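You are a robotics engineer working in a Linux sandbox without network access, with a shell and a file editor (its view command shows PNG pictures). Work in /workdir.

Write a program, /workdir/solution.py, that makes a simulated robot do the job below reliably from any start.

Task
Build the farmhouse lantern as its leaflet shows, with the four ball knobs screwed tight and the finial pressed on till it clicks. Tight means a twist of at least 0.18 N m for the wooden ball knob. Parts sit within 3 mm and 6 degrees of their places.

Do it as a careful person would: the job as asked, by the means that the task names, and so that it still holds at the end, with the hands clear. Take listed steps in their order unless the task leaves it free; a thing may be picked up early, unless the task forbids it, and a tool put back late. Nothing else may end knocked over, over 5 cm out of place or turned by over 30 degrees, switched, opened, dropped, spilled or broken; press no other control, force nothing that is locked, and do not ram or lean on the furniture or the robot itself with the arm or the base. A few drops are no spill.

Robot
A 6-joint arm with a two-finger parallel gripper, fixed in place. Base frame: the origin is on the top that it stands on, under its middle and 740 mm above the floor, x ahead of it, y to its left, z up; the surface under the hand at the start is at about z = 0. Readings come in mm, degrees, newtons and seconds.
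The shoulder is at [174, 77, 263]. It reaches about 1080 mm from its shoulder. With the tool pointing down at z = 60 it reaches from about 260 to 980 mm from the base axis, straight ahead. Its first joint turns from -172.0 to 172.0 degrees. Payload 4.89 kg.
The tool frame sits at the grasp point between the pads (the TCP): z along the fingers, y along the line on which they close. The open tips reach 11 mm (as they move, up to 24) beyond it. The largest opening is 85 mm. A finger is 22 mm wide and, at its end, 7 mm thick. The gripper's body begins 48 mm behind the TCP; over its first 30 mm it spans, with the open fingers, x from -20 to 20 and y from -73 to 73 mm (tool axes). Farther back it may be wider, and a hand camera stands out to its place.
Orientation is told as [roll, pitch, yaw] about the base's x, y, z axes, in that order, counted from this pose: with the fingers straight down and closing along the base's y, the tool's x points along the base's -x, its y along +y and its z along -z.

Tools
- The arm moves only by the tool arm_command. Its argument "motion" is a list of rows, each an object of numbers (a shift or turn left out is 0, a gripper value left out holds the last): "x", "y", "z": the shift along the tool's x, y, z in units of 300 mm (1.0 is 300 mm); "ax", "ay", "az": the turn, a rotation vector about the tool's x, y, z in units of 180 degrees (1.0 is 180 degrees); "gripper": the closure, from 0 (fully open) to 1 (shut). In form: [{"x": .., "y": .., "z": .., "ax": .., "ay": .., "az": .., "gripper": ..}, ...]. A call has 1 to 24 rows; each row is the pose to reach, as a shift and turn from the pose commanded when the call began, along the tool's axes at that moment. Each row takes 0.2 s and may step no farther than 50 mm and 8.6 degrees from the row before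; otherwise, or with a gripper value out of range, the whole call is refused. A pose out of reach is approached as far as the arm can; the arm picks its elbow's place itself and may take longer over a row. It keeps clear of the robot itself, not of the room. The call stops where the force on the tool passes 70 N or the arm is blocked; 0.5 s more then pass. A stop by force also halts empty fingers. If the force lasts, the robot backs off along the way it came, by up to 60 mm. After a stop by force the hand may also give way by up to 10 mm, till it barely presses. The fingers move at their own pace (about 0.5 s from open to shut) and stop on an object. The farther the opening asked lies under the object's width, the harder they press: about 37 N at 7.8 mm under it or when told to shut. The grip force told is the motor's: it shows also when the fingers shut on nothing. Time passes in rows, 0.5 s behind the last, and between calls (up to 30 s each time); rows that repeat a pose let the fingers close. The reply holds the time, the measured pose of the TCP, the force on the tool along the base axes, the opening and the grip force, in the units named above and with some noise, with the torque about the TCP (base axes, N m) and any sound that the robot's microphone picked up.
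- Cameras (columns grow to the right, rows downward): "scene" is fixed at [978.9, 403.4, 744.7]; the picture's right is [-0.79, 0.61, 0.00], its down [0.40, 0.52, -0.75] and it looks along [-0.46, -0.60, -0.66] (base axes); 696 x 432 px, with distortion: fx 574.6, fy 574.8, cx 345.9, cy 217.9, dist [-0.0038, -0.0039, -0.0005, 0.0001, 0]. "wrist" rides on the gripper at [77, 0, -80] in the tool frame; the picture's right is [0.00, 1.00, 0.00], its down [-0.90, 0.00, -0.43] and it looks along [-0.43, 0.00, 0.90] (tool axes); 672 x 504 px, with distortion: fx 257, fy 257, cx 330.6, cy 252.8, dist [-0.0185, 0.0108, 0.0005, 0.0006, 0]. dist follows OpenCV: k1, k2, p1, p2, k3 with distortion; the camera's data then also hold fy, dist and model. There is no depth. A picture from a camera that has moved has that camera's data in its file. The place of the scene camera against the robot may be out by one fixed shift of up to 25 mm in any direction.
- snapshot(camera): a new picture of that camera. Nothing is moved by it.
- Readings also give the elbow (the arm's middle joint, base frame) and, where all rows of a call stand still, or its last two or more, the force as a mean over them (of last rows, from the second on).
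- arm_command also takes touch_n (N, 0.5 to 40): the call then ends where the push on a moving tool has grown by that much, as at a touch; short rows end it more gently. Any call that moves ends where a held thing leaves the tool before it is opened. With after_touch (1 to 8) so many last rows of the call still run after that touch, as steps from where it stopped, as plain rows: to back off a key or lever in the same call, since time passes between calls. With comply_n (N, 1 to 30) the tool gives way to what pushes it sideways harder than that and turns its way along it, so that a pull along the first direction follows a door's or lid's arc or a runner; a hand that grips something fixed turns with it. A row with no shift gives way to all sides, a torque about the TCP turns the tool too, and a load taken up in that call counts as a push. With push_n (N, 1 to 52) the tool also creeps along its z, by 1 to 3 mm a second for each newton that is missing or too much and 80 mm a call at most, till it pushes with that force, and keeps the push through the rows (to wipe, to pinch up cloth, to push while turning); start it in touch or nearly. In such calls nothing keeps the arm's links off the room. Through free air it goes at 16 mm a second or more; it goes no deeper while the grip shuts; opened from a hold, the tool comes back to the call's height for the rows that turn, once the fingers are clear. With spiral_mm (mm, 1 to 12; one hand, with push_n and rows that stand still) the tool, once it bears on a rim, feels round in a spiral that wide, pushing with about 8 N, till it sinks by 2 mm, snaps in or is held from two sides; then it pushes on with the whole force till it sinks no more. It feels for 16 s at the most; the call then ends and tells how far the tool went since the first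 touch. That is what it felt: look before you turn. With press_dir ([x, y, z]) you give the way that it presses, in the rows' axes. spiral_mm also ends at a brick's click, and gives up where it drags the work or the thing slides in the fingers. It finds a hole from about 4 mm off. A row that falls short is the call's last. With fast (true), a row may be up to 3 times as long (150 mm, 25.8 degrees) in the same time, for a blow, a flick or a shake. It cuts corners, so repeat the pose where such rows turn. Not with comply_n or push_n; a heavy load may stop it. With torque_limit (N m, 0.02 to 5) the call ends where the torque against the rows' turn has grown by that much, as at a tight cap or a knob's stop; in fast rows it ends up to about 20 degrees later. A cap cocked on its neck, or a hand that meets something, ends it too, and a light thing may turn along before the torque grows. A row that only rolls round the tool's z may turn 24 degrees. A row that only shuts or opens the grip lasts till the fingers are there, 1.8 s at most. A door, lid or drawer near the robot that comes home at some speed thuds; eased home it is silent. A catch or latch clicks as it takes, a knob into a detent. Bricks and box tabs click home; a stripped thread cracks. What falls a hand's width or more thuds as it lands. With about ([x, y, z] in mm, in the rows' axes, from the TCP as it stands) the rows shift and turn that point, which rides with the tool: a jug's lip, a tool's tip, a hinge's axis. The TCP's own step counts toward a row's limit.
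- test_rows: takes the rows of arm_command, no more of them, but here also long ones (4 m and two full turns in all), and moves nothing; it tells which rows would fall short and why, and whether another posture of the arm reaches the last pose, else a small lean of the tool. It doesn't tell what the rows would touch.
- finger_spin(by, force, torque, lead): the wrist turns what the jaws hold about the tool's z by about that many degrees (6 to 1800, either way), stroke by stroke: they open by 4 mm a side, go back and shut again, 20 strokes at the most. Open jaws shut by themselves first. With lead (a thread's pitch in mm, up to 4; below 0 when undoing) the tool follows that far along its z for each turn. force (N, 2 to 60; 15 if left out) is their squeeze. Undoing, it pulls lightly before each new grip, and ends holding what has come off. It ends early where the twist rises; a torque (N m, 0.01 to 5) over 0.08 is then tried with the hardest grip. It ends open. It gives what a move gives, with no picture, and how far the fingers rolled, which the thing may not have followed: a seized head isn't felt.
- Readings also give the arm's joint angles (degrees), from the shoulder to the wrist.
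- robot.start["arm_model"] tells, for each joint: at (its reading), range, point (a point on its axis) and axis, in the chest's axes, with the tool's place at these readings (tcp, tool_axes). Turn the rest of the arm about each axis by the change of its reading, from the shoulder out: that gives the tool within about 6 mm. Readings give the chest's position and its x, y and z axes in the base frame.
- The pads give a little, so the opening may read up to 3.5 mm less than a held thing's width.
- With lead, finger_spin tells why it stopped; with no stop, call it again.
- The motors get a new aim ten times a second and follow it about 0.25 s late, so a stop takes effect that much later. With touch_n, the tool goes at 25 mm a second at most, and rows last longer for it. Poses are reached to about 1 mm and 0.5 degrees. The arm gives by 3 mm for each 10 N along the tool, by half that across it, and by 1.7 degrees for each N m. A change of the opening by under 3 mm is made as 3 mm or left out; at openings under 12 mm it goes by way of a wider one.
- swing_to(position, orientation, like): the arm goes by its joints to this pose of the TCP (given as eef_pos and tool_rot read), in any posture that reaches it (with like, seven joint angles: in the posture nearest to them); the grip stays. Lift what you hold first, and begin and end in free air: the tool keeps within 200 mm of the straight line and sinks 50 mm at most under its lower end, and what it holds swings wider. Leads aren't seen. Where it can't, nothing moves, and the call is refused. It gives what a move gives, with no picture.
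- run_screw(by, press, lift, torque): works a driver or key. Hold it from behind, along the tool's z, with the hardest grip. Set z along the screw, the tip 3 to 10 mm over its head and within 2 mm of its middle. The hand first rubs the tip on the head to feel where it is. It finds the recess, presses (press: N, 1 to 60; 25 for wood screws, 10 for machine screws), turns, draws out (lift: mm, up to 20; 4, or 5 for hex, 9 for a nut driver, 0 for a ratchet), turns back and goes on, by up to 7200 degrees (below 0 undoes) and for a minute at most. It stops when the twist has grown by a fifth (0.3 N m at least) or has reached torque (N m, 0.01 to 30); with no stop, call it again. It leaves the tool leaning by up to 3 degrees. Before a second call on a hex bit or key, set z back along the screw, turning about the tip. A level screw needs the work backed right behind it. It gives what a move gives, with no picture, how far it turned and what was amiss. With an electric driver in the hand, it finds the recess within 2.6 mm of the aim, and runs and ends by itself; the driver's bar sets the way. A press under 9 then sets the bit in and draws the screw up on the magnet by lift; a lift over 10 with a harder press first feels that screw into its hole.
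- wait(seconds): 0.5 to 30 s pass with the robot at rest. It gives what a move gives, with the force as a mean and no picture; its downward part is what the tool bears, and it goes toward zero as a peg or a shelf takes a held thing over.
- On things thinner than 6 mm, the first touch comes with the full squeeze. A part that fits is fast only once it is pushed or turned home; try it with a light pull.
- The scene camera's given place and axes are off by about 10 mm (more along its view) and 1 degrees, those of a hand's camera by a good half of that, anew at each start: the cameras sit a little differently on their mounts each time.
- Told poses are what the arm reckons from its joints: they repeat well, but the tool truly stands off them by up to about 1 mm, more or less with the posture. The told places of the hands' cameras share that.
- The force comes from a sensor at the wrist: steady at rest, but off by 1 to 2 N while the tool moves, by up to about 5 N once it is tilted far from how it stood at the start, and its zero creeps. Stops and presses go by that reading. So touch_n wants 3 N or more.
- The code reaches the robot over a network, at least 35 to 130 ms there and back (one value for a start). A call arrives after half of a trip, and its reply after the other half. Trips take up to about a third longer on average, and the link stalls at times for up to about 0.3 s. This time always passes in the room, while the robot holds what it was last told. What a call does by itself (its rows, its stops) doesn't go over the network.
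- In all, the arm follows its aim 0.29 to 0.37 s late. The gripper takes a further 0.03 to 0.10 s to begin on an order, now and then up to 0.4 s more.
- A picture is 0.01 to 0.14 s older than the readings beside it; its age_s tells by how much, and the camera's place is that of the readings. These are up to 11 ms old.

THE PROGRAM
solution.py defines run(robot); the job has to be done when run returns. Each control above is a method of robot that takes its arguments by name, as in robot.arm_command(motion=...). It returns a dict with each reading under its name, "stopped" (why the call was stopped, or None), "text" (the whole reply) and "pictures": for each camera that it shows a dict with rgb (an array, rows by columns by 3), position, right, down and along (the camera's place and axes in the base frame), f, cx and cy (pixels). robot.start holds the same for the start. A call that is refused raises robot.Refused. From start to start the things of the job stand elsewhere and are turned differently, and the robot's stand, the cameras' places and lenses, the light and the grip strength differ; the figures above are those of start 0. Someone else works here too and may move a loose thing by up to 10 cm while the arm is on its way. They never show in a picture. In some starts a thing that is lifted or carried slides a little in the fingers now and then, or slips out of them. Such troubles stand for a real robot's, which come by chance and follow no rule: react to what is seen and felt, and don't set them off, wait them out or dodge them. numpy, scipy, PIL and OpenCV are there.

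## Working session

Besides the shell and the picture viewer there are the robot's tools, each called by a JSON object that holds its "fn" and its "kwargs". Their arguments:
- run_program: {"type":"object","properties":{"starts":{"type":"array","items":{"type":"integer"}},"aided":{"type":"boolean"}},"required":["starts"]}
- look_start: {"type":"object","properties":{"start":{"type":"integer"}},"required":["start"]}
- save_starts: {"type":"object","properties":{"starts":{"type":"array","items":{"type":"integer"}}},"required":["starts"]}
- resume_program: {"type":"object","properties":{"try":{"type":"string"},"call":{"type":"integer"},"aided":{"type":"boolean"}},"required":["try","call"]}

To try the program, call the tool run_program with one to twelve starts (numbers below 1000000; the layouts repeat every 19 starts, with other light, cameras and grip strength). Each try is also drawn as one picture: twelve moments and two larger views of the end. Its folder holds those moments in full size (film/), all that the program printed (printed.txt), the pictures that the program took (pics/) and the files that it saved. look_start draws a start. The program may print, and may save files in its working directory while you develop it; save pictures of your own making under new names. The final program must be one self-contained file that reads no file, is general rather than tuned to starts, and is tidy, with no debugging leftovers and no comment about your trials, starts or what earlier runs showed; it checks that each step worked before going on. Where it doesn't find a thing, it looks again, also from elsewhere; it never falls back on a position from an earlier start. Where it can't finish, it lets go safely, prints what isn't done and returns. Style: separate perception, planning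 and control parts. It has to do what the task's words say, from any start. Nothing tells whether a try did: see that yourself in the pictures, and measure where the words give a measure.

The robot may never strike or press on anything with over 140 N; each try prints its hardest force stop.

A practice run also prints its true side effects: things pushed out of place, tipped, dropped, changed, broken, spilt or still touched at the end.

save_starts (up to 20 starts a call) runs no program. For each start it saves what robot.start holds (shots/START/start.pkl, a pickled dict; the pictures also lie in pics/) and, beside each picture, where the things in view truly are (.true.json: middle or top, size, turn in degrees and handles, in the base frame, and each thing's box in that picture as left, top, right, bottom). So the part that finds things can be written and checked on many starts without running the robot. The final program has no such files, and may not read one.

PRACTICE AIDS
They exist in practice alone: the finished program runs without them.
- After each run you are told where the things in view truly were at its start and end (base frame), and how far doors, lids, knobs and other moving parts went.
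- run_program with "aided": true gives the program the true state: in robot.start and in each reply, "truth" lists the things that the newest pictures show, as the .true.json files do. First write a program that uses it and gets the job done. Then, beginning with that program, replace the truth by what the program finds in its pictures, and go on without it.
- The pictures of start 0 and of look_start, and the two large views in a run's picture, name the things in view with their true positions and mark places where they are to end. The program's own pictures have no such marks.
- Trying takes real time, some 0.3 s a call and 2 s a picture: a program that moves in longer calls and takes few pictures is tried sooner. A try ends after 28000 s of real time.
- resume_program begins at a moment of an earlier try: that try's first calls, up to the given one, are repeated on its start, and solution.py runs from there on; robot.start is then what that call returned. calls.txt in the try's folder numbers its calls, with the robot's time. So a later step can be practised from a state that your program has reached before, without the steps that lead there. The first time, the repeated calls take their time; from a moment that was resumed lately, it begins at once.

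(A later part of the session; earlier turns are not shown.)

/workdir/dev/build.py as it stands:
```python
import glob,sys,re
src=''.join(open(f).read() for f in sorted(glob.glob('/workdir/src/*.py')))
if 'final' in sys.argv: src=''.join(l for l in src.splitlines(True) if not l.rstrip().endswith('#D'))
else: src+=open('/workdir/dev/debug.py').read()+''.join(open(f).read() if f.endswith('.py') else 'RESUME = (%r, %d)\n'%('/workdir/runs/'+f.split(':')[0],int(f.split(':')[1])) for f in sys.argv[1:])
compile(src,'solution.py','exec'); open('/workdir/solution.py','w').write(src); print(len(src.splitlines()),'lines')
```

```bash
cd /workdir && cat src/00_head.py src/10_shapes.py src/12_kit.py src/40_arm.py
```

```text
"""Builds the farmhouse lantern as its leaflet shows.

The file has five parts: geometry, the kit's shapes, perception, planning and control; the job itself comes last.
Lengths are in mm, angles in degrees, forces in newtons.
"""
import contextlib
import copy
import functools
import itertools
import re
from dataclasses import dataclass

import cv2
import numpy as np
from numpy.linalg import inv
from scipy import ndimage
from scipy.optimize import least_squares
from scipy.spatial import ConvexHull, cKDTree
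from scipy.spatial.transform import Rotation


class Trouble(Exception):
    """A step did not go as planned."""


class Slipped(Trouble):
    """The held part has left the fingers."""


class OutOfReach(Trouble):
    """The robot can't take a planned pose; it has not moved."""


# ======================================================================================================================
# Geometry: poses are 4 x 4 matrices
# ======================================================================================================================

EX, EY, EZ = np.eye(3)
FINGERS_DOWN = np.diag([-1.0, 1.0, -1.0])


def unit(v):
    v = np.asarray(v, float)
    return v / np.maximum(np.linalg.norm(v, axis=-1, keepdims=True), 1e-9)


def spin(axis, degrees=1.0):
    return cv2.Rodrigues(np.radians(np.asarray(axis, float) * degrees))[0]


def turn_of(rot):
    return Rotation.from_matrix(rot[:3, :3]).as_rotvec(degrees=True)


def pose(place=(0, 0, 0), rot=None):
    out = np.eye(4)
    out[:3, 3] = place
    if rot is not None:
        out[:3, :3] = rot
    return out


def apply(frame, points):
    return np.asarray(points, float) @ frame[:3, :3].T + frame[:3, 3]


def shifted(frame, by):
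    return pose(frame[:3, 3] + by, frame[:3, :3])


def nudged(frame, step):
    """The frame shifted by step[:3] and turned about its origin by step[3:]."""
    return pose(frame[:3, 3] + step[:3], spin(step[3:]) @ frame[:3, :3])


def angle_between(a, b):
    return float(np.degrees(np.arccos(np.clip(unit(a) @ unit(b), -1, 1))))


def align(a, b):
    """The least rotation that takes direction a to direction b."""
    axis = np.cross(a, b)
    if np.linalg.norm(axis) < 1e-9:
        axis = np.cross(a, EX if abs(unit(a)[0]) < 0.9 else EY)
    return spin(unit(axis), angle_between(a, b))


def heading(v):
    return float(np.degrees(np.arctan2(v[1], v[0])))


def level(degrees):
    return spin(EZ, degrees)[:, 0]


def wrap(degrees):
    return (degrees + 180.0) % 360.0 - 180.0


def hand_down(yaw, lean=0.0):
    """The hand's attitude with the camera looking towards yaw; a positive lean points the fingers back from there."""
    return spin(EZ, yaw) @ spin(EY, lean) @ FINGERS_DOWN


def hand_yaw(frame):
    return heading(frame[:3, 1]) - 90.0


def box_corners(low, high):
    return np.array(list(itertools.product(*zip(low, high))), float)


# ======================================================================================================================
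# Shapes of the hand and of the kit
# ======================================================================================================================

CAMERA_PLACE = (77.0, 0.0, -80.0)
FULL_OPENING = 85.3


def tip_reach(opening):
    """How far the finger tips stand out beyond the TCP."""
    return np.sqrt(57.0 ** 2 - (opening / 2 - 4.5) ** 2) - 32.0


def finger_blocks(opening):
    """Corner points of convex blocks that hold the fingers and the palm, in the tool's frame."""
    inner, tip = opening / 2, tip_reach(opening)
    knuckle = np.interp(opening, [0, 25, 85], [-68, -72, -95])
    outlines = [(11.5, [(inner, tip), (inner + 8, tip), (inner + 12, tip - 8), (inner + 13, tip - 39), (inner, tip - 39)]),
                (15.0, [(inner, tip - 38), (inner + 14, tip - 37), (inner + 33, tip - 47), (inner + 30, tip - 58),
                        (inner, tip - 58)]),
                (20.0, [(inner, tip - 55), (inner + 14, tip - 50), (20, -90), (5, -85)]),
                (15.0, [(inner + 16, tip - 50), (inner + 33, tip - 47), (71, knuckle), (50, knuckle)])]
    blocks = [np.array([(x, side * y, z) for y, z in outline for x in (-half, half)])
              for half, outline in outlines for side in (-1, 1)]
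    blocks.append(np.vstack([box_corners((-16, -20, -48), (16, 20, -56)), box_corners((-21, -42, -75), (21, 42, -95))]))
    return blocks


@functools.lru_cache(maxsize=None)
def hand_hulls(opening):
    """The whole hand as convex hulls: their corners, and the planes of each."""
    body = [(39 * np.cos(angle), 39 * np.sin(angle), z) for angle in np.radians(range(0, 360, 30)) for z in (-95, -170)]
    blocks = finger_blocks(opening) + [np.array(body), box_corners((-57, -19, -131), (-30, 19, -82)),
                                       np.vstack([box_corners((63, -23, -121), (100, 23, -82)),
                                                  box_corners((30, -23, -135), (38, 23, -120))])]
    return np.vstack(blocks), [np.unique(ConvexHull(block).equations.round(4), axis=0) for block in blocks]


ROD_OFFSET, ROD_TOP, SLAB_TOP, STUD_TOP, BORE = 50.0, 178.0, 22.0, 29.0, 3.65
LEDGE = 158.0                 # where the thinner, threaded end of a rod begins
CUP_FLOOR, ROOF_PLATE, ROOF_SEAT = 12.5, 8.0, 48.0
ROD_PLACES = [(x * ROD_OFFSET, y * ROD_OFFSET) for x, y in ((1, 1), (-1, 1), (-1, -1), (1, -1))]

BASE = Shape("base",
             [Block((149.7, 149.7), 4, SLAB_TOP, spacing=5),
              Lathe([(0, SLAB_TOP), (3.9, SLAB_TOP), (3.9, STUD_TOP - 1), (2.9, STUD_TOP), (0, STUD_TOP)])]
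             + [Lathe([(0, SLAB_TOP), (2.8, SLAB_TOP), (2.8, ROD_TOP - 1), (2, ROD_TOP), (0, ROD_TOP)], at, 4)
                for at in ROD_PLACES], [], ROD_TOP, 107, (-0.5, -0.02, -0.05))
CUP = Shape("cup", [Lathe([(0, 0), (28.8, 0), (28.8, 21.5), (25.7, 21.5), (25.7, CUP_FLOOR), (0, CUP_FLOOR)])],
            [Bore((0, 0, CUP_FLOOR), 25.5, 1)], 22, 30, (0.1, -0.02, -0.03))
CANDLE = Shape("candle", [Lathe([(0, 0), (24.9, 0), (24.9, 69.6), (20.2, 69.6), (19, 66), (0, 66)], spacing=3),
                          Lathe([(0, 66), (1.5, 68), (3.3, 73), (0, 84)])], [], 84, 25, (0.25, 0.03, 0.09))
RAIL = Shape("rail", [Block((127.8, 23.8), 0, 13.9)],
             [Bore((x, 0, z), BORE, up) for x in (-ROD_OFFSET, ROD_OFFSET) for z, up in ((0, -1), (13.9, 1))],
             14, 66, (-0.4, 0.27, 0.27))
SPINDLE = Shape("spindle",
                [Lathe([(0, 0), (12, 0), (12, 12), (9.5, 15), (12, 20), (12, 60), (9.5, 65), (12, 68), (12, 80), (0, 80)])],
                [Bore((0, 0, 0), 3.45, -1), Bore((0, 0, 80), 3.45, 1)], 80, 12, (0.25, 0.0, 0.0))
ROOF = Shape("roof",
             [Block((133.8, 133.8), 0, ROOF_PLATE), Block((70, 70), ROOF_PLATE, 26, (32, 32), spacing=9),
              Block((32, 32), 26, ROOF_SEAT), Lathe([(0, ROOF_SEAT), (2.8, ROOF_SEAT), (2.8, 55), (2, 56), (0, 56)])],
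             [Bore((*at, ROOF_PLATE), BORE, 1) for at in ROD_PLACES], 56, 95, (-1.4, -0.02, -0.06))
KNOB = Shape("knob", [Lathe([(0, 0), (9.9, 0), (9.9, 2.5), (13.9, 8), (13.9, 20.3), (9.2, 25.9), (5.6, 29.5), (0, 29.5)])],
             [Bore((0, 0, 0), 3.15, -1)], 30, 14, (0.1, 0.1, 0.17))
FINIAL = Shape("finial", [Lathe([(0, 0), (11, 0), (11, 12), (7, 16), (10.5, 22.5), (9.7, 25.5), (0.5, 42.4), (0, 42.4)])],
               [Bore((0, 0, 0), 3.1, -1)], 42, 11, (0.25, 0.0, 0.0))
KIT = {BASE: 1, ROOF: 1, RAIL: 8, CANDLE: 1, CUP: 1, SPINDLE: 4, FINIAL: 1, KNOB: 4}

FLOORS = (0.0, 9.0)               # the table's top and the mat's
TABLE_TONE = (0.04, 0.10, 0.165)


@dataclass(eq=False)
class Rest:
    """A way in which a shape can lie on a level floor."""
    shape: Shape
    roll: float               # about the shape's x axis, from upright
    lift: float               # of its middle over the floor
    mark: float               # height of its plainest outline
    width: float              # of its narrow side, seen from above
    yaws: tuple = (0,)

    def part(self, place, floor, yaw):
        rot = spin(EZ, yaw) @ spin(EX, self.roll)
        return Part(self.shape, pose(np.array([*place, floor + self.lift]) - rot[:, 2] * self.shape.height / 2, rot))


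RESTS = [Rest(BASE, 0, 89, SLAB_TOP, 150, range(0, 90, 3)),
         Rest(ROOF, 0, 28, ROOF_PLATE, 134, range(0, 90, 3)),
         Rest(RAIL, 0, 7, 14, 24, range(0, 180, 4)),
         Rest(RAIL, 90, 12, 24, 14, range(0, 180, 4)),
         Rest(CANDLE, 0, 42, 70, 50),
         Rest(CANDLE, 90, 25, 25, 50, range(0, 360, 12)),
         Rest(CUP, 0, 11, 21, 58),
         Rest(SPINDLE, 0, 40, 80, 24),
         Rest(SPINDLE, 90, 12, 12, 24, range(0, 180, 9)),
         Rest(FINIAL, 90, 11, 11, 22, range(0, 360, 15)),
         Rest(FINIAL, 0, 21, 12, 22),
         Rest(KNOB, 0, 15, 14, 28),
         Rest(KNOB, 90, 14, 14, 28, range(0, 360, 30))]


@dataclass
class Grip:
    """How a part is taken."""
    width: float
    tips: float               # height of the finger tips over its foot, when it stands
    turns: range              # the hand's possible turns about its axis
    waist: float = None       # where along its axis it is taken, when it lies


ROUND = range(0, 360, 15)
GRIPS = {CUP: Grip(57.6, 6, ROUND, 14), CANDLE: Grip(50, 44, ROUND, 40), SPINDLE: Grip(24, 63, ROUND, 45),
         KNOB: Grip(28, 10, ROUND, 16), FINIAL: Grip(22, 4, ROUND, 13.5),
         RAIL: Grip(24, 3, range(0, 360, 180)), ROOF: Grip(32, 29, range(0, 360, 90))}


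@dataclass
class Step:
    """One part of the lantern, with its seat in the base's frame."""
    shape: Shape
    seat: np.ndarray
    entry: float              # height of its foot where it meets what guides it
    view_from: tuple          # where it is held, from there and in the hand's axes, to look at both

    @property
    def rise(self):
        return self.entry - self.seat[2, 3]

    @property
    def pin(self):
        """For a part that goes on the roof: the pin that takes it, in the base's frame."""
        profile = [(0, 0), (2.8, 0), (2.8, self.rise - 1), (2, self.rise), (0, self.rise)]
        return Part(Shape("pin", [Lathe(profile, spacing=1.0)], [], self.rise, 3, BASE.tone), self.seat)


def leaflet_steps():
    def rails(height, turn):
        return [Step(RAIL, pose(rot=spin(EZ, turn)) @ pose((0, side * ROD_OFFSET, height)), ROD_TOP, (0, 28, -22))
                for side in (1, -1)]

    spindles = SLAB_TOP + 2 * RAIL.height
    upper = spindles + SPINDLE.height
    roof = upper + 2 * RAIL.height
    return [Step(CUP, pose((0, 0, SLAB_TOP)), STUD_TOP, (0, 0, -75)),
            Step(CANDLE, pose((0, 0, SLAB_TOP + CUP_FLOOR)), SLAB_TOP + CUP.height, (0, 0, -55)),
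            *rails(SLAB_TOP, 0), *rails(SLAB_TOP + RAIL.height, 90),
            *(Step(SPINDLE, pose((*place, spindles)), ROD_TOP, (0, 0, -45)) for place in ROD_PLACES),
            *rails(upper, 90), *rails(upper + RAIL.height, 0),
            Step(ROOF, pose((0, 0, roof)), ROD_TOP, (-40, 0, -22)),
            *(Step(KNOB, pose((*place, roof + ROOF_PLATE)), ROD_TOP, (0, 0, -32)) for place in ROD_PLACES),
            Step(FINIAL, pose((0, 0, roof + ROOF_SEAT)), roof + ROOF.height, (0, 0, -28))]


# ======================================================================================================================
# Control
# ======================================================================================================================

class Arm:
    """Moves the hand, and keeps track of the pose that the robot was last told."""
    ROWS, ROW_TURN = 22, 7.6

    def __init__(self, robot):
        self.robot, self.clicks = robot, 0
        self.note(robot.start)
        self.aim = self.tool
        self.camera = Camera(robot.start["pictures"]["wrist"], self.tool)

    def note(self, reply):
        self.reply, self.opening = reply, reply["opening"]
        self.clicks += bool(re.search("heard:.*(click|snap)", reply["text"]))
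        self.tool = pose(reply["eef_pos"], Rotation.from_euler("xyz", reply["tool_rot"], degrees=True).as_matrix() @ FINGERS_DOWN)

    @property
    def yaw(self):
        return hand_yaw(self.tool)

    def rows(self, poses):
        rows, turn = [], np.zeros(3)
        for step in inv(self.aim) @ np.array(poses):
            short = turn_of(step)
            turn = min((short, short - 360 * unit(short)), key=lambda option: np.linalg.norm(option - turn))
            rows.append(dict(zip(("x", "y", "z", "ax", "ay", "az"), np.r_[step[:3, 3] / 300, turn / 180].tolist())))
        return rows

    def call(self, control, **arguments):
        try:
            return getattr(self.robot, control)(**arguments)
        except self.robot.Refused as refusal:
            raise Trouble(f"the robot refused a call: {refusal}") from refusal

    def can_follow(self, keys):
        """Whether the robot finds the way through the key poses within its reach."""
        keys = keys[::-(len(keys) // 20 + 1)][::-1]
        text = self.call("test_rows", motion=self.rows(keys))["text"]
        if "fall short" in text: trace("test", text, keys[-1][:3, 3])  #D
        return "fall short" not in text

    def send(self, poses, opening=None, **options):
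        """Sends one call; gives the reason if the hand did not get to the last pose."""
        rows = self.rows(poses)
        if opening is not None:
            rows[0]["gripper"] = float(np.clip((FULL_OPENING - opening) / 86, 0, 1)) if opening else 1.0
        way = np.linalg.norm((poses[-1] - self.aim)[:3, 3])
        self.note(self.call("arm_command", motion=rows, **options))
        self.aim = poses[-1]
        error = np.r_[(self.tool - self.aim)[:3, 3], turn_of(self.tool @ inv(self.aim))]
        stopped = self.reply["stopped"] or ("out of reach" if abs(error).max() > 3 and "out of reach" in self.reply["text"] else None)
        trace("rows", len(rows), opening, options, self.tool[:3, 3], "err", error, "F", self.reply["force"], "op", self.opening, stopped, extras(self.reply))  #D
        loaded = np.linalg.norm(self.reply["force"]) > 6
        if stopped or (abs(error).max() > 3 and not loaded):
            self.aim = self.tool
        elif way > 1.5 and not loaded:
            self.aim = nudged(self.aim, error * np.repeat((0.25 if way < 100 else 0.6, 0.5), 3))
        return stopped

    def through(self, *keys, pace=45.0, opening=None, **options):
        """Goes in straight lines through the key poses, so many mm a row; gives the reason if it was stopped."""
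        poses = [self.aim]
        for key in keys:
            step = np.r_[(key - poses[-1])[:3, 3], turn_of(key @ inv(poses[-1]))]
            count = int(np.ceil(max(np.linalg.norm(step[:3]) / pace, np.linalg.norm(step[3:]) / self.ROW_TURN) - 1e-3))
            poses += [nudged(poses[-1], step * share) for share in np.linspace(0, 1, count + 1)[1:]]
        poses = poses[1:] + [keys[-1]] * (1 if options else 2)
        for first in range(0, len(poses), self.ROWS):
            stopped = self.send(poses[first:first + self.ROWS], opening if first == 0 else None, **options)
            if stopped:
                return stopped
        return None

    def set_opening(self, opening):
        """Opens or shuts the fingers; 0 shuts them hard."""
        self.send([self.aim] * 2, opening)

    def look(self):
        picture = self.call("snapshot", camera="wrist")["pictures"]["wrist"]
        return View(self.camera, picture, self.tool[:3, 3], self.opening)

    def screw(self, degrees, torque, pitch):
        """Turns what is between the fingers, and leaves them open; tells whether the twist reached that torque."""
        self.note(self.call("finger_spin", by=degrees, force=15, torque=torque, lead=pitch))
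        self.aim = self.tool
        trace("spin", degrees, torque, self.tool[:3, 3], self.yaw, "F", self.reply["force"], "M", self.reply["moment"], "op", self.opening, self.reply["stopped"], extras(self.reply))  #D
        return "torque asked for" in (self.reply["stopped"] or "")
```

```bash
cd /workdir && cat src/30_room.py src/31_plans.py
```

```text
# ======================================================================================================================
# Planning
# ======================================================================================================================

APPROACH = 70.0               # the last stretch to a part runs this far along the fingers


def backed(tool, distance):
    return shifted(tool, -distance * tool[:3, 2])


class Chain:
    """The arm's joints, as the robot describes them."""
    REAR_LIMIT = -120.0       # the room behind the robot is unseen, so its joints stay ahead of this x
    SWING_LIMIT = -105.5      # beyond this angle of the first joint the forearm nears the post on the stand
    ELBOW_RANGE = (12.0, 157.0)
    SPARE = np.array([5, 5, 0, 5, 5, 12])

    def __init__(self, start):
        model, chest = start["arm_model"], pose(start["chest position"], np.array(start["chest axes"]).T)
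        used = np.flatnonzero(np.any(model["axis"], axis=1))
        self.rest, self.limits = np.array(model["at"])[used], np.array(model["range"])[used]
        self.limits += np.c_[self.SPARE, -self.SPARE]
        self.limits[0, 0], self.limits[2] = self.SWING_LIMIT, self.ELBOW_RANGE
        self.points = apply(chest, np.array(model["point"])[used])
        self.axes = unit(np.array(model["axis"])[used] @ chest[:3, :3].T)
        self.tool = chest @ pose(model["tcp"], Rotation.from_matrix(np.array(model["tool_axes"]).T).as_matrix())
        self.hub = self.points[0] * (1, 1, 0)
        self.hand_length = (self.tool[:3, 3] - self.points[4]) @ self.tool[:3, 2]

    def forward(self, joints):
        """The tool's pose, and a point on and the direction of each joint's axis."""
        frame, points, axes = np.eye(4), [], []
        for point, axis, angle in zip(self.points, self.axes, joints - self.rest):
            points.append(apply(frame, point))
            axes.append(frame[:3, :3] @ axis)
            rot = spin(axis, angle)
            frame = frame @ pose(point - rot @ point, rot)
        return frame @ self.tool, np.array(points), np.array(axes)

    def wrist(self, tool):
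        """Bearing and reach of the point where the last two axes meet."""
        place = backed(tool, self.hand_length)[:3, 3] - self.hub
        return np.array([heading(place), np.hypot(*place[:2])])

    def angles(self, target):
        """Joint angles for a pose in the posture of the start, or None."""
        joints, swing = self.rest.copy(), wrap(self.wrist(target)[0] - self.wrist(self.tool)[0])
        joints[0] += swing
        joints[-1] += swing - wrap(hand_yaw(target) - hand_yaw(self.tool))
        for _ in range(25):
            tool, points, axes = self.forward(joints)
            error = np.r_[target[:3, 3] - tool[:3, 3], 5 * turn_of(target @ inv(tool))]
            if np.linalg.norm(error) < 1:
                return np.r_[joints[:-1], wrap(joints[-1])]
            slopes = np.c_[np.radians(np.cross(axes, tool[:3, 3] - points)), 5 * axes].T
            step = np.linalg.solve(slopes.T @ slopes + 0.05 * np.eye(len(joints)), slopes.T @ error)
            joints += step * min(1, 25 / abs(step).max())
        return None

    def links(self, target):
        """Points along the forearm and the wrist at a pose; None where the arm can't hold it clear of itself."""
        joints = self.angles(target)
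        if joints is None or (joints < self.limits[:, 0]).any() or (joints > self.limits[:, 1]).any() or joints[4] < 20:
            return None
        points = self.forward(joints)[1]
        hand = np.linspace(target[:3, 3], backed(target, self.hand_length)[:3, 3], 6)
        if (points[2:, 0].min() < self.REAR_LIMIT or np.linalg.norm(hand - points[1], axis=1).min() < 155
                or np.linalg.norm(points[3] - self.hub - 150 * EZ) < 180):
            return None
        corners = [*points[2:5], hand[-1], points[5]]
        return np.vstack([np.linspace(a, b, 9 if k == 0 else 4) for k, (a, b) in enumerate(zip(corners, corners[1:]))])


class Room:
    """What is known of the table: the fixtures, the lantern so far and the loose parts."""
    STAND = np.vstack([Block((370, 442), 0, 72).surface(8.0) - 30 * EX,
                       Lathe([(0, 72), (36, 72), (36, 800), (0, 800)], (-153, -145)).surface(12.0)])
    LINK_RADIUS, FAR, FLOOR_GAP = 50.0, 25.0, 0.4
    TALLEST_LOOSE = 95.0
    WALLS = np.array([-215.0, -660.0])      # the arm stays at greater x and y than these

    def __init__(self, chain, fixtures, parts):
        self.chain, self.fixtures = chain, fixtures
        self.base = next(part for part in parts if part.shape is BASE)
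        self.loose = [part for part in parts if part.shape is not BASE]
        self.built = []
        self.shunned = []         # poses that failed, each with the tool's axis that mattered

    def seat(self, step):
        return Part(step.shape, self.base.pose @ step.seat)

    @property
    def lantern(self):
        return [self.base] + [self.seat(step) for step in self.built]

    @property
    def landmark(self):
        """The part of the lantern that shows best from above."""
        return [part for part in self.lantern if part.shape in (BASE, ROOF)][-1]

    @property
    def parts(self):
        return self.lantern + self.loose

    def missing(self):
        return {shape: count - sum(part.shape is shape for part in self.parts) for shape, count in KIT.items()}

    def without(self, part):
        """The room as it would be with a loose part taken out."""
        other = copy.copy(self)
        other.loose = [loose for loose in self.loose if loose is not part]
        return other

    def near(self, place, reach):
        return [part for part in self.parts if np.linalg.norm((part.middle - place)[:2]) < reach + part.shape.radius]

    def obstacles(self, place, reach=420.0):
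        points = np.vstack([self.STAND, self.fixtures.points] + [part.surface for part in self.near(place, reach)])
        return points[np.linalg.norm(points[:, :2] - place[:2], axis=1) < reach]

    def hand_gap(self, tool, opening, obstacles):
        """The least distance of the hand from the obstacles, FAR at the most; mat and table count only at a touch."""
        corners, hulls = hand_hulls(round(opening))
        local = apply(inv(tool), obstacles)
        close = ((local > corners.min(0) - self.FAR) & (local < corners.max(0) + self.FAR)).all(1)
        gaps = np.min([(local[close] @ planes[:, :3].T + planes[:, 3]).max(1) for planes in hulls], axis=0)
        on_mat = obstacles[close, 2] == FLOORS[1]
        corners = apply(tool, corners)
        if min(corners[:, 2].min() - FLOORS[0], gaps[on_mat].min(initial=self.FAR)) < self.FLOOR_GAP:
            return 0.0
        return min(gaps[~on_mat].min(initial=self.FAR), (corners[:, :2] - self.WALLS).min())

    def reachable(self, tool, obstacles):
        """Whether the arm can hold this pose with its links clear of everything."""
        if any(np.linalg.norm((tool - bad)[:3, 3]) < 12 and angle_between(tool[:3, axis], bad[:3, axis]) < 7
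               for bad, axis in self.shunned):
            return False
        links = self.chain.links(tool)
        if links is None or (links - (*self.WALLS, 20)).min() < self.LINK_RADIUS:
            return False
        high = obstacles[obstacles[:, 2] > links[:, 2].min() - self.LINK_RADIUS][::3]
        return bool((np.linalg.norm(high[:, None] - links, axis=2) > self.LINK_RADIUS).all())

    def way_gap(self, tool, opening, obstacles, needed):
        """The hand's least gap at a pose and on its way there; 0 if that is under what is needed, or out of reach."""
        above = backed(tool, APPROACH)
        stages = [backed(tool, back) for back in (0, 20, 45)] + [shifted(above, up * EZ) for up in (0, 45, 90)]
        gap = self.FAR
        for stage in stages:
            gap = min(gap, self.hand_gap(stage, opening, obstacles))
            if gap < needed:
                return 0.0
        return gap if all(self.reachable(stages[index], obstacles) for index in (0, 3, 5)) else 0.0

    def route(self, start, goal, opening, held=None):
        """Key poses from one pose to another: up, round the robot above all that is on the way, and down."""
        chain, turn = self.chain, wrap(hand_yaw(goal) - hand_yaw(start))
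        first, last = chain.angles(start), chain.angles(goal)
        if first is not None and last is not None:
            by_joints = (last - first)[0] - (last - first)[-1]
            turn = by_joints + wrap(turn - by_joints)
        leans = [turn_of(end[:3, :3] @ hand_down(hand_yaw(end)).T) for end in (start, goal)]
        count = int(max(np.linalg.norm((goal - start)[:2, 3]) / 38, (abs(turn) + np.linalg.norm(leans[1] - leans[0])) / 7.5)) + 2
        load = np.vstack([hand_hulls(round(opening))[0]] + ([held.surface[::5]] if held else []))
        arc = []
        for (bearing, reach), lean, yaw in zip(np.linspace(chain.wrist(start), chain.wrist(goal), count),
                                               np.linspace(*leans, count), hand_yaw(start) + np.linspace(0, turn, count)):
            rot = spin(lean) @ hand_down(yaw)
            wrist = chain.hub + reach * level(bearing)
            wrist[1] = max(wrist[1], min(backed(end, chain.hand_length)[1, 3] for end in (start, goal)) - 15)
            frame = pose(wrist + chain.hand_length * rot[:, 2] * (1, 1, 0), rot)
            arc.append(shifted(frame, (*np.maximum(self.WALLS - apply(frame, load)[:, :2].min(0), 0), 0)))
        obstacles = self.obstacles((start + goal)[:3, 3] / 2, np.linalg.norm((goal - start)[:2, 3]) / 2 + 320)[::2]
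        obstacles = obstacles[(obstacles[:, 2] > FLOORS[1]) & (obstacles[:, 2] < 320)]
        heights = np.zeros(len(arc))
        for index, frame in enumerate(arc):
            for points in (apply(frame, load[load[:, 2] > -60]), apply(frame, load[load[:, 2] <= -60])):
                under = ((obstacles[:, :2] > points[:, :2].min(0) - 18) & (obstacles[:, :2] < points[:, :2].max(0) + 18)).all(1)
                top = max(obstacles[under, 2].max(initial=0) + 20, self.TALLEST_LOOSE + 8)
                heights[index] = max(heights[index], top - points[:, 2].min())
        heights = ndimage.maximum_filter1d(heights, 3)
        heights[[0, -1]] = np.maximum(heights[[0, -1]], (start[2, 3], goal[2, 3]))
        heights = (heights - 35 * abs(np.arange(len(arc)) - np.arange(len(arc))[:, None])).max(1)
        heights = np.minimum(np.maximum.accumulate(heights), np.maximum.accumulate(heights[::-1])[::-1])
        return [shifted(frame, height * EZ) for frame, height in zip(arc, heights)] + [goal]


LEAST_GAP = 2.5
STANDING = 22.0               # a part that is tilted less counts as standing


@dataclass
class Grasp:
    """A hold on a part."""
    hand: np.ndarray          # in the part's frame
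    width: float
    opening: float
    merit: float


def holds(point, rot, depth, width, merit):
    """Grasps of one point with the tips that far beyond it, with a wide and a narrow opening."""
    hand = pose(point, rot) @ pose((0, 0, depth - tip_reach(width)))
    return [Grasp(hand, width, width + spare, merit + spare / 4) for spare in (18, 10)]


def top_grasps(part, leans, shifts=(0,), raises=(0, 3)):
    """Holds on a standing part; only a rail can be taken off its middle."""
    grip, grasps = GRIPS[part.shape], []
    for turn, lean, shift, higher in itertools.product(grip.turns, leans, shifts if part.shape is RAIL else (0,), raises):
        sine = np.sin(np.radians(lean))
        point = shift * EX - 7 * sine * level(turn) + (grip.tips + higher + 11 * abs(sine)) * EZ
        grasps += holds(point, hand_down(turn, lean), 0, grip.width, -2 * higher - abs(lean) / 3 - abs(shift) / 5)
    return grasps


def side_grasps(part, new_tilt):
    """Holds across a round part that does not stand; the hand's lean is shared between now and the new tilt."""
    grip = GRIPS[part.shape]
    return [grasp for off in (0, -5, 5, -10, 10, -20, 20, -32, 32, -45, 45) for turn in (0, 180)
            for depth in (1.3, 2.5, 4, 6, 9, 13) if depth < grip.width / 2 and abs(part.tilt - new_tilt) / 2 + abs(off) < 62
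            for grasp in holds((0, 0, grip.waist), spin(EY, off - (part.tilt + new_tilt) / 2) @ hand_down(turn), depth,
                               grip.width, 3 * np.log(depth) - abs(off) / 8)]


def ball_grasps(part):
    """Holds on a knob from any side, however it lies."""
    return [grasp for yaw in range(0, 360, 20) for lean in (0, -18, 18, -35, 35) for depth in (3, 6)
            for grasp in holds((0, 0, KNOB.height / 2), part.pose[:3, :3].T @ hand_down(yaw, lean), depth, KNOB.height,
                               depth / 2 - abs(lean) / 5)]


def edge_grasps(part):
    """Holds on the faces of a rail that stands on its narrow side."""
    side = np.sign(part.pose[2, 1])
    return [grasp for turn in (0, 180) for lean in (0, -15, 15, -30, 30) for shift in (0, -20, 20)
            for grasp in holds((shift, 7 * side, RAIL.height / 2), spin(EX, -90 * side) @ hand_down(turn, lean), 4,
                               RAIL.height, -abs(lean) / 2 - abs(shift) / 5)]


def best_grasp(room, part, grasps, yaw, usable=None):
    """The grasp with the best mix of merit, room for the hand and a short turn from yaw; None if there is none."""
    obstacles, best = room.without(part).obstacles(part.middle), None
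    for grasp in grasps:
        grasp.merit -= abs(wrap(hand_yaw(part.pose @ grasp.hand) - yaw)) / 90
    for grasp in sorted(grasps, key=lambda option: -option.merit):
        tool = part.pose @ grasp.hand
        needed = max(LEAST_GAP, best.merit - grasp.merit if best else 0)
        if needed < 10 and room.hand_gap(tool, grasp.width, obstacles) > LEAST_GAP:
            gap = min(room.way_gap(tool, grasp.opening, obstacles, needed), 10)
            if gap > needed and (usable is None or usable(grasp)):
                grasp.merit += gap
                best = grasp
    return best


def seating(room, step, held, yaw):
    """The hand's pose with the held part on its seat, and how far short of it the hand has to let go; or None."""
    grip, seat = GRIPS[step.shape], room.seat(step)
    obstacles, best, best_merit = room.obstacles(seat.middle), None, -np.inf
    tools = [seat.pose @ pose(rot=spin(EZ, turn)) @ inv(held.pose) for turn in grip.turns]
    for tool in sorted(tools, key=lambda option: abs(wrap(hand_yaw(option) - yaw))):
        for short in np.arange(0, step.rise - 20, 3.0) if step.shape is RAIL else (0,):
            gap = room.hand_gap(shifted(tool, short * seat.axis), grip.width + 8, obstacles)
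            if gap > 3:
                merit = min(gap, 10 if short == 0 else 3) - short / 3 - abs(wrap(hand_yaw(tool) - yaw)) / 90
                if merit > best_merit and all(room.reachable(shifted(tool, up * seat.axis), obstacles)
                                              for up in (short, max(ROD_TOP - step.seat[2, 3], 0) + 40)):
                    best, best_merit = (tool, short), merit
                break
    return best


def direct_grasp(room, part, step, yaw):
    """A grasp with which the part can go straight on to the lantern."""
    if part.tilt > STANDING:
        return None
    grasps = top_grasps(part, (0, -12, 12) if part.shape in (RAIL, ROOF) else (0,), (0, -18, 18))
    return best_grasp(room, part, grasps, yaw, lambda grasp: seating(room, step, Part(part.shape, inv(grasp.hand)), yaw))


def detours(part):
    """Ways to bring a part into a better state, best first: grasps, and the turn in which to set it down."""
    if part.tilt <= STANDING:
        yield top_grasps(part, (0, -12, 12, -24, 24), (0, -25, 25)), np.eye(3)
        yield top_grasps(part, (0, -15, 15, -36, 36, -48, 48), (0, -25, 25, -45, 45), (0, 4, 6.8)), np.eye(3)
    elif part.shape is RAIL:
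        yield edge_grasps(part), spin(EX, 46 * np.sign(part.pose[2, 1]))
    elif part.shape is not ROOF:
        yield side_grasps(part, 0), np.eye(3)
        yield side_grasps(part, 90), spin(EY, 90)
    if part.shape is KNOB:
        yield ball_grasps(part), part.pose[:3, :3]


def resting(shape, rot, place):
    """A part so turned, with its middle over a place and its lowest point at the place's height."""
    frame = pose(-rot[:, 2] * shape.height / 2 * (1, 1, 0), rot)
    return Part(shape, shifted(frame, place - apply(frame, shape.surface)[:, 2].min() * EZ))


def clears_floor(shape, rot, grasp):
    """Whether the hand stays above the floor when it sets the part down turned like rot."""
    tool = resting(shape, rot, np.zeros(3)).pose @ grasp.hand
    return apply(tool, hand_hulls(round(grasp.width))[0])[:, 2].min() > 1.0


def landing(room, part, grasp, rot, yaw):
    """The part as it would rest on a free, flat place near by, turned like rot; None if there is no such place."""
    shape, fixtures = part.shape, room.fixtures
    spots = apply(fixtures.mat_frame, [(x, y, FLOORS[1]) for x in np.arange(-fixtures.mat_half[0], fixtures.mat_half[0], 25)
                                       for y in np.arange(-fixtures.mat_half[1], fixtures.mat_half[1], 25)])
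    things = room.obstacles(part.middle, 2000)
    things = things[things[:, 2] > FLOORS[1]]
    space = np.minimum(cKDTree(things[:, :2]).query(spots[:, :2])[0], fixtures.inside_mat(spots) + 25)
    reach = np.linalg.norm(spots - room.chain.hub, axis=1)
    cost = (np.linalg.norm(spots - part.middle, axis=1) / 5 - np.minimum(space - shape.radius, 110)
            + np.maximum(abs(reach - 570) - 150, 0) + np.maximum(220 - spots[:, 0], 0))
    order = np.argsort(cost)
    for spot in spots[order[space[order] > 40]][:60]:
        obstacles = room.obstacles(spot)
        options = [resting(shape, spin(EZ, turn) @ rot, spot) for turn in range(0, 360, 30)]
        for down in sorted(options, key=lambda option: abs(wrap(hand_yaw(option.pose @ grasp.hand) - yaw))):
            if (fixtures.inside_mat(down.surface).min() > 8 and down.distance(things).min() > 20
                    and room.way_gap(down.pose @ grasp.hand, grasp.width + 8, obstacles, 12)
                    and (down.tilt < 60 or best_grasp(room, tidied(down), upright_grasps(tidied(down)), yaw))):
                return down
    return None


def upright_grasps(part):
    return [grasp for grasp in side_grasps(part, 0) if clears_floor(part.shape, np.eye(3), grasp)]


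def plan_pick(room, part, step, yaw):
    """How to take a part: a grasp, and where to set it down if it can't go straight on to the lantern; or None."""
    room = room.without(part)
    grasp = direct_grasp(room, part, step, yaw)
    if grasp:
        return grasp, None
    for grasps, rot in detours(part):
        grasp = best_grasp(room, part, [grasp for grasp in grasps if clears_floor(part.shape, rot, grasp)], yaw)
        down = grasp and landing(room, part, grasp, rot, hand_yaw(part.pose @ grasp.hand))
        if down:
            return grasp, down
    return None


def easiest(room, step, yaw):
    """The loose part that suits the step best, or None."""
    def ease(part):
        grasp = direct_grasp(room, part, step, yaw)
        return (grasp.merit if grasp else -30) + 20 * part.score - np.linalg.norm(part.middle - room.base.middle) / 100

    parts = [part for part in room.loose if part.shape is step.shape]
    return max(parts, key=ease) if len(parts) > 1 else next(iter(parts), None)


def look_poses(room, place, yaw, distance, views):
    """Yields poses from which the camera has a clear sight of a place, from another side than in the views so far."""
    obstacles = room.obstacles(place)
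    screens = [part for part in room.near(place, 150) if part.distance(place[None])[0] > 12]
    options = [(abs(turn) / 15 + lean / 10 + farther / 15,
                backed(pose(place, spin(level(side), lean) @ hand_down(yaw + turn)), distance + farther))
               for turn in (0, -45, 45, -90, 90, -135, 135, 180) for lean in (0, 20, 36) for farther in (0, 45, 100)
               for side in range(0, 360, 45 if lean else 360)]
    for _, tool in sorted(options, key=lambda option: option[0]):
        sight = apply(tool, CAMERA_PLACE) - place
        if (angle_between(sight, EZ) < 48 and all(angle_between(sight, view.eye - place) > 25 for view in views)
                and all(screen.distance(place + unit(sight) * SIGHT_STEPS[4:, None]).min() > 10 for screen in screens)
                and room.hand_gap(tool, FULL_OPENING, obstacles) > 15 and room.reachable(tool, obstacles)):
            yield tool
```

```bash
cd /workdir && python dev/build.py && python -c "import ast;ast.parse(open('solution.py').read())" && (python -m pyflakes solution.py 2>&1 | head); cat dev/debug.py; cat dev/lib.py; cat dev/t8.py; cat dev/all.sh
```

```text
1881 lines
python3.13: No module named pyflakes


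# ---- development only ----
import pickle, time, traceback
np.set_printoptions(precision=2, suppress=True, linewidth=220)
_D = dict(log=None, calls=[], sk=[], t0=time.time())
def trace(*a, **k):
    if _D['log'] is None: _D['log'] = open(_D.get('dir', '.') + '/log.txt', 'w')
    print('[%d]' % len(_D['calls']), *[round(x, 2) if isinstance(x, float) else x for x in a], **k, file=_D['log']); _D['log'].flush()
def extras(r):
    return [x for x in r['text'].split('\n') if x.split(':')[0] not in ('clock', 'eef_pos', 'tool_rot', 'force', 'moment', 'opening', 'finger_force', 'joint angles', 'elbow', 'chest position', 'chest axes', "joints allow a turn about the tool's z of", 'mean force') and not x.startswith(('hardest', 'stops so far', 'stopped'))] or ''
def show(p):
    return '%s %s tilt %.1f hd %.1f sc %.2f' % (p.shape.name, p.middle.round(1), angle_between(p.axis, EZ), heading(p.axis) if p.axis[2] < .8 else heading(p.pose[:, 0]), p.score)
def sketch(view, parts, others=(), more=()):
    ims = []
    for v in [*more, view]:
        im = cv2.resize(v.rgb, None, fx=2, fy=2, interpolation=cv2.INTER_CUBIC)
        for p, c in zip(parts, [(0, 255, 0), (255, 0, 255), (255, 255, 0)] * 9):
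            P = visible_outline(p, v, [o for o in others if o is not p])[0]
            for x, y in (v.project(P) if len(P) else ()): cv2.circle(im, (int((2 * x + .5) * 8), int((2 * y + .5) * 8)), 6, c, -1, shift=3)
        if len(more):
            h = int(np.clip(parts[0].shape.radius * 3.5, 110, 240)); c = np.clip(2 * v.project(parts[0].middle), h, (1344 - h, 1008 - h)).astype(int)
            im = im[c[1] - h:c[1] + h, c[0] - h:c[0] + h]
        ims.append(im)
    _D['k'] = _D.get('k', 0) + 1 if _D.get('last') == len(_D['calls']) else 0; _D['last'] = len(_D['calls'])
    cv2.imwrite(_D.get('dir', '.') + '/sk%03d%s.jpg' % (len(_D['calls']), '_%d' % _D['k'] if _D['k'] else ''), np.hstack(ims)[..., ::-1], [1, 85])
RESUME = None
def _flat(p): return (p.shape.name, p.pose, p.score)
def _part(n, p, s): return Part(next(x for x in KIT if x.name == n), p, s)
def checkpoint(b, step):
    trace('=====', len(b.room.built), step.shape.name, step.seat[:3, 3], 'clock', b.arm.reply['clock'])
    f = dict(b.room.fixtures.__dict__); f['chart'] = None
    if not _D.get('fx'): pickle.dump((f, b.arm.camera.__dict__, b.chain.__dict__), open(_D.get('dir', '.') + '/ck.pkl', 'wb')); _D['fx'] = 1
    pickle.dump((len(b.room.built), _flat(b.room.base), [_flat(p) for p in b.room.loose], b.arm.aim, b.last_place, b.arm.camera.mount, b.room.shunned), open(_D.get('dir', '.') + '/ck%03d.pkl' % len(_D['calls']), 'wb'))
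def load_state(d, call, b):
    f, cam, ch = pickle.load(open(d + '/ck.pkl', 'rb'))
    n, base, loose, aim, last, mount, shunned = pickle.load(open(d + '/ck%03d.pkl' % call, 'rb'))
    fx = Fixtures.__new__(Fixtures); fx.__dict__.update(f); b.arm.camera.__dict__.update(cam); b.chain.__dict__.update(ch); b.arm.camera.mount = mount
    b.room = Room(b.chain, fx, [_part(*p) for p in [base] + loose]); b.room.built = leaflet_steps()[:n]; b.arm.aim, b.last_place, b.room.shunned = aim, last, shunned
def resume(b):
    if RESUME: load_state(*RESUME, b); _D['calls'] += [None] * RESUME[1]
class _Rec:
    def __init__(s, robot): s.robot, s.start, s.Refused = robot, robot.start, robot.Refused
    def __getattr__(s, name):
        def call(**k):
            r = getattr(s.robot, name)(**k); c = dict(r)
            c['pictures'] = {n: {**p, 'rgb': cv2.imencode('.png', p['rgb'])[1]} for n, p in r.get('pictures', {}).items()}
            _D['calls'].append((name, k, c)); return r
        return call
_run = run
def run(robot):
    if RESUME: robot.start = {**pickle.load(open('/workdir/shots/0/start.pkl', 'rb')), **{k: v for k, v in robot.start.items() if k != 'pictures'}}
    try: _run(_Rec(robot))
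    except Exception: trace(traceback.format_exc()); print(traceback.format_exc()[-600:])
    trace('END real', time.time() - _D['t0'], 'cpu', time.process_time())
    if 'dir' not in _D: pickle.dump((robot.start, _D['calls']), open('calls.pkl', 'wb'))
import glob,pickle,json,os,sys,time
src=''.join(open(f).read() for f in sorted(glob.glob('/workdir/src/*.py')))
src+=open('/workdir/dev/debug.py').read()
open('/tmp/_all.py','w').write(src)
exec(compile(src,'/tmp/_all.py','exec'))
_D['dir']='/tmp/replay';os.makedirs('/tmp/replay',exist_ok=True)
np.set_printoptions(precision=2,suppress=True,linewidth=170)
def survey_dir(i): return [d for d in glob.glob(f'/workdir/runs/00[567]_start{i}')][0]
def start_camera(i):
    s=pickle.load(open(f'/workdir/shots/{i%19}/start.pkl','rb'))
    return Camera(s['pictures']['wrist'],pose(s['eef_pos'],Rotation.from_euler('xyz',s['tool_rot'],degrees=True).as_matrix()@FINGERS_DOWN))
def load_old(d,cam):
    V=[]
    for p in pickle.load(open(d+'/log.pkl','rb')):
        if p['cam']!='wrist': continue
        p['rgb']=cv2.imdecode(p['png'],1); v=View(cam,p,p['eef'],p['opening']); v.tag=p['tag']; V.append(v)
    return V
def survey(i):
    cam=start_camera(i); V=load_old(survey_dir(i),cam); f=f'/workdir/dev/cal{i}.pkl'
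    if os.path.exists(f): cam.mount,sp=pickle.load(open(f,'rb'))
    else:
        sp=calibrate(cam,V); pickle.dump((cam.mount,sp),open(f,'wb'))
    return cam,V,sp
def truth(i):
    return json.load(open(f'/workdir/shots/{i%19}/pics/000_scene.true.json'))['things']
def save(name,rgb): cv2.imwrite(f'/workdir/v/{name}.png',np.ascontiguousarray(np.clip(rgb,0,255).astype(np.uint8)[...,::-1]))
def tile(ims,n):
    h=max(i.shape[0] for i in ims);w=max(i.shape[1] for i in ims)
    ims=[np.pad(i,((0,h-i.shape[0]),(0,w-i.shape[1]),(0,0))) for i in ims]
    ims+= [np.zeros_like(ims[0])]*(-len(ims)%n)
    return np.vstack([np.hstack(ims[k:k+n]) for k in range(0,len(ims),n)])
def crop(v,c,r,n=330,parts=(),others=(),gamma=1,col=(0,255,0)):
    c=np.array(c,float);d=unit(c-v.eye);a=np.cross(d,EZ) if abs(d[2])<.995 else EX;a=unit(a);b=np.cross(d,a)
    u,w=np.meshgrid(np.linspace(-r,r,n),np.linspace(-r,r,n))
    o=cv2.remap(v.rgb,v.project(c+u[...,None]*a+w[...,None]*b).astype('f4'),None,cv2.INTER_CUBIC)
    o=(255*(o/255.)**gamma).astype(np.uint8)
    for p in parts:
        P=visible_outline(p,v,others)[0]-v.eye;P=P*((c-v.eye)@d/(P@d))[:,None]+v.eye-c
        for x,y in zip(P@a,P@b): cv2.circle(o,(int(((x+r)/2/r*(n-1))*8),int(((y+r)/2/r*(n-1))*8)),7,col,-1,shift=3)
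    return o
def lying(shape,c,h,mid=None):
    R=align(EZ,level(h));return Part(shape,pose(np.array(c)-R[:,2]*(mid or shape.height/2),R))

byname={s.name:s for s in KIT}
def found(i,V):
    f=f'/workdir/dev/found{i}.pkl'
    if os.path.exists(f): return [Part(byname[n],p,s) for n,p,s in pickle.load(open(f,'rb'))]
    F=find_parts(V,(-150,-600),(1050,110),KIT); pickle.dump([(p.shape.name,p.pose,p.score) for p in F],open(f,'wb')); return F
class _B: pass
def state(run,call):
    d='/workdir/runs/'+run; b=_B(); b.arm=_B(); b.arm.camera=Camera.__new__(Camera); b.chain=Chain.__new__(Chain); load_state(d,call,b); return b
def calls(run): return pickle.load(open('/workdir/runs/'+run+'/calls.pkl','rb'))[1]
def view_at(b,C,k):
    """view of the snapshot that is call number k (1-based)"""
    p=dict(C[k-1][2]['pictures']['wrist']); p['rgb']=cv2.imdecode(p['rgb'],1)
    r=next(c[2] for c in C[k-1::-1] if c and 'eef_pos' in c[2]); return View(b.arm.camera,p,r['eef_pos'],r['opening'])
def make_room(i):
    f=f'/workdir/dev/room{i}.pkl'
    st=pickle.load(open(f'/workdir/shots/{i}/start.pkl','rb'))
    if not os.path.exists(f):
        lo,hi=TABLE_LOW,TABLE_HIGH
        cam,V,sp=survey(i); balance_colours(cam,V,lo,hi); F=found(i,V)
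        room=Room(Chain(st),Fixtures(Chart(V,lo,hi),sp,[p for p in F if p.shape in (BASE,ROOF)]),F)
        room.base=examine(room.base,best_views(room.base,V),[])
        room.loose=[examine(p,best_views(p,V),[]) if abs(room.fixtures.inside_mat(p.middle))<p.shape.radius and p.shape is not KNOB else p for p in room.loose]
        pickle.dump(({**room.fixtures.__dict__,'chart':None},[_flat(p) for p in room.parts]),open(f,'wb'))
    d,P=pickle.load(open(f,'rb')); fx=Fixtures.__new__(Fixtures); fx.__dict__.update(d)
    return Room(Chain(st),fx,[_part(*p) for p in P])
def topmap(room,s=1,x0=-200,y0=100,w=1300,h=800):
    fx=room.fixtures; im=np.zeros((int(h*s),int(w*s),3),np.uint8)
    for P,c in ((fx.points,(90,90,90)),(fx.points[fx.points[:,2]>9],(255,0,0)),(room.STAND,(0,0,255)),*[(p.surface,(0,255,0)) for p in room.parts]):
        for x,y,z in P[::2]: cv2.circle(im,(int((x-x0)*s),int((y0-y)*s)),1,c)
    return im
exec(open('/workdir/dev/lib.py').read())
for i in map(int,sys.argv[1:]):
    room=make_room(i)
    out=[];t=time.time();yaw=0
    for step in leaflet_steps():
        m='';hand=None
        for k in range(4):
            p=easiest(room,step,yaw)
            if not p: m+='NONE';break
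            n=len(list(itertools.islice(look_poses(room,p.middle,yaw,125,[]),2)))
            if n<2: m+='LOOK%d'%n
            plan=plan_pick(room,p,step,yaw); room.loose.remove(p)
            if not plan: m+='NOPLAN(%s)'%show(p);break
            g,d=plan
            if not d: m+='%.0f'%g.merit; hand=g.hand; break
            m+='>%d(%.0f,l%d)'%(d.tilt,g.merit,angle_between((p.pose@g.hand)[:3,2],-EZ))
            if p.shape is RAIL: d=resting(RAIL,spin(EZ,heading(d.pose[:,0])),d.middle*(1,1,0)+9*EZ)
            d.score=.8;room.loose.append(tidied(d))
        if hand is not None:
            tool,short=seating(room,step,Part(step.shape,inv(hand)),yaw); m+='/%d'%short if short else ''; yaw=hand_yaw(tool)
        out.append(step.shape.name[:2]+m); room.built.append(step)
    print(i,'%.0fs'%(time.time()-t),*out,flush=True)
#!/bin/bash
export OMP_NUM_THREADS=1 OPENBLAS_NUM_THREADS=1
python $1 0 1 2 3 4 5 6 7 8 9 > /tmp/a.txt 2>&1 & python $1 10 11 12 13 14 15 16 17 18 > /tmp/b.txt 2>&1; wait; cat /tmp/a.txt /tmp/b.txt
```

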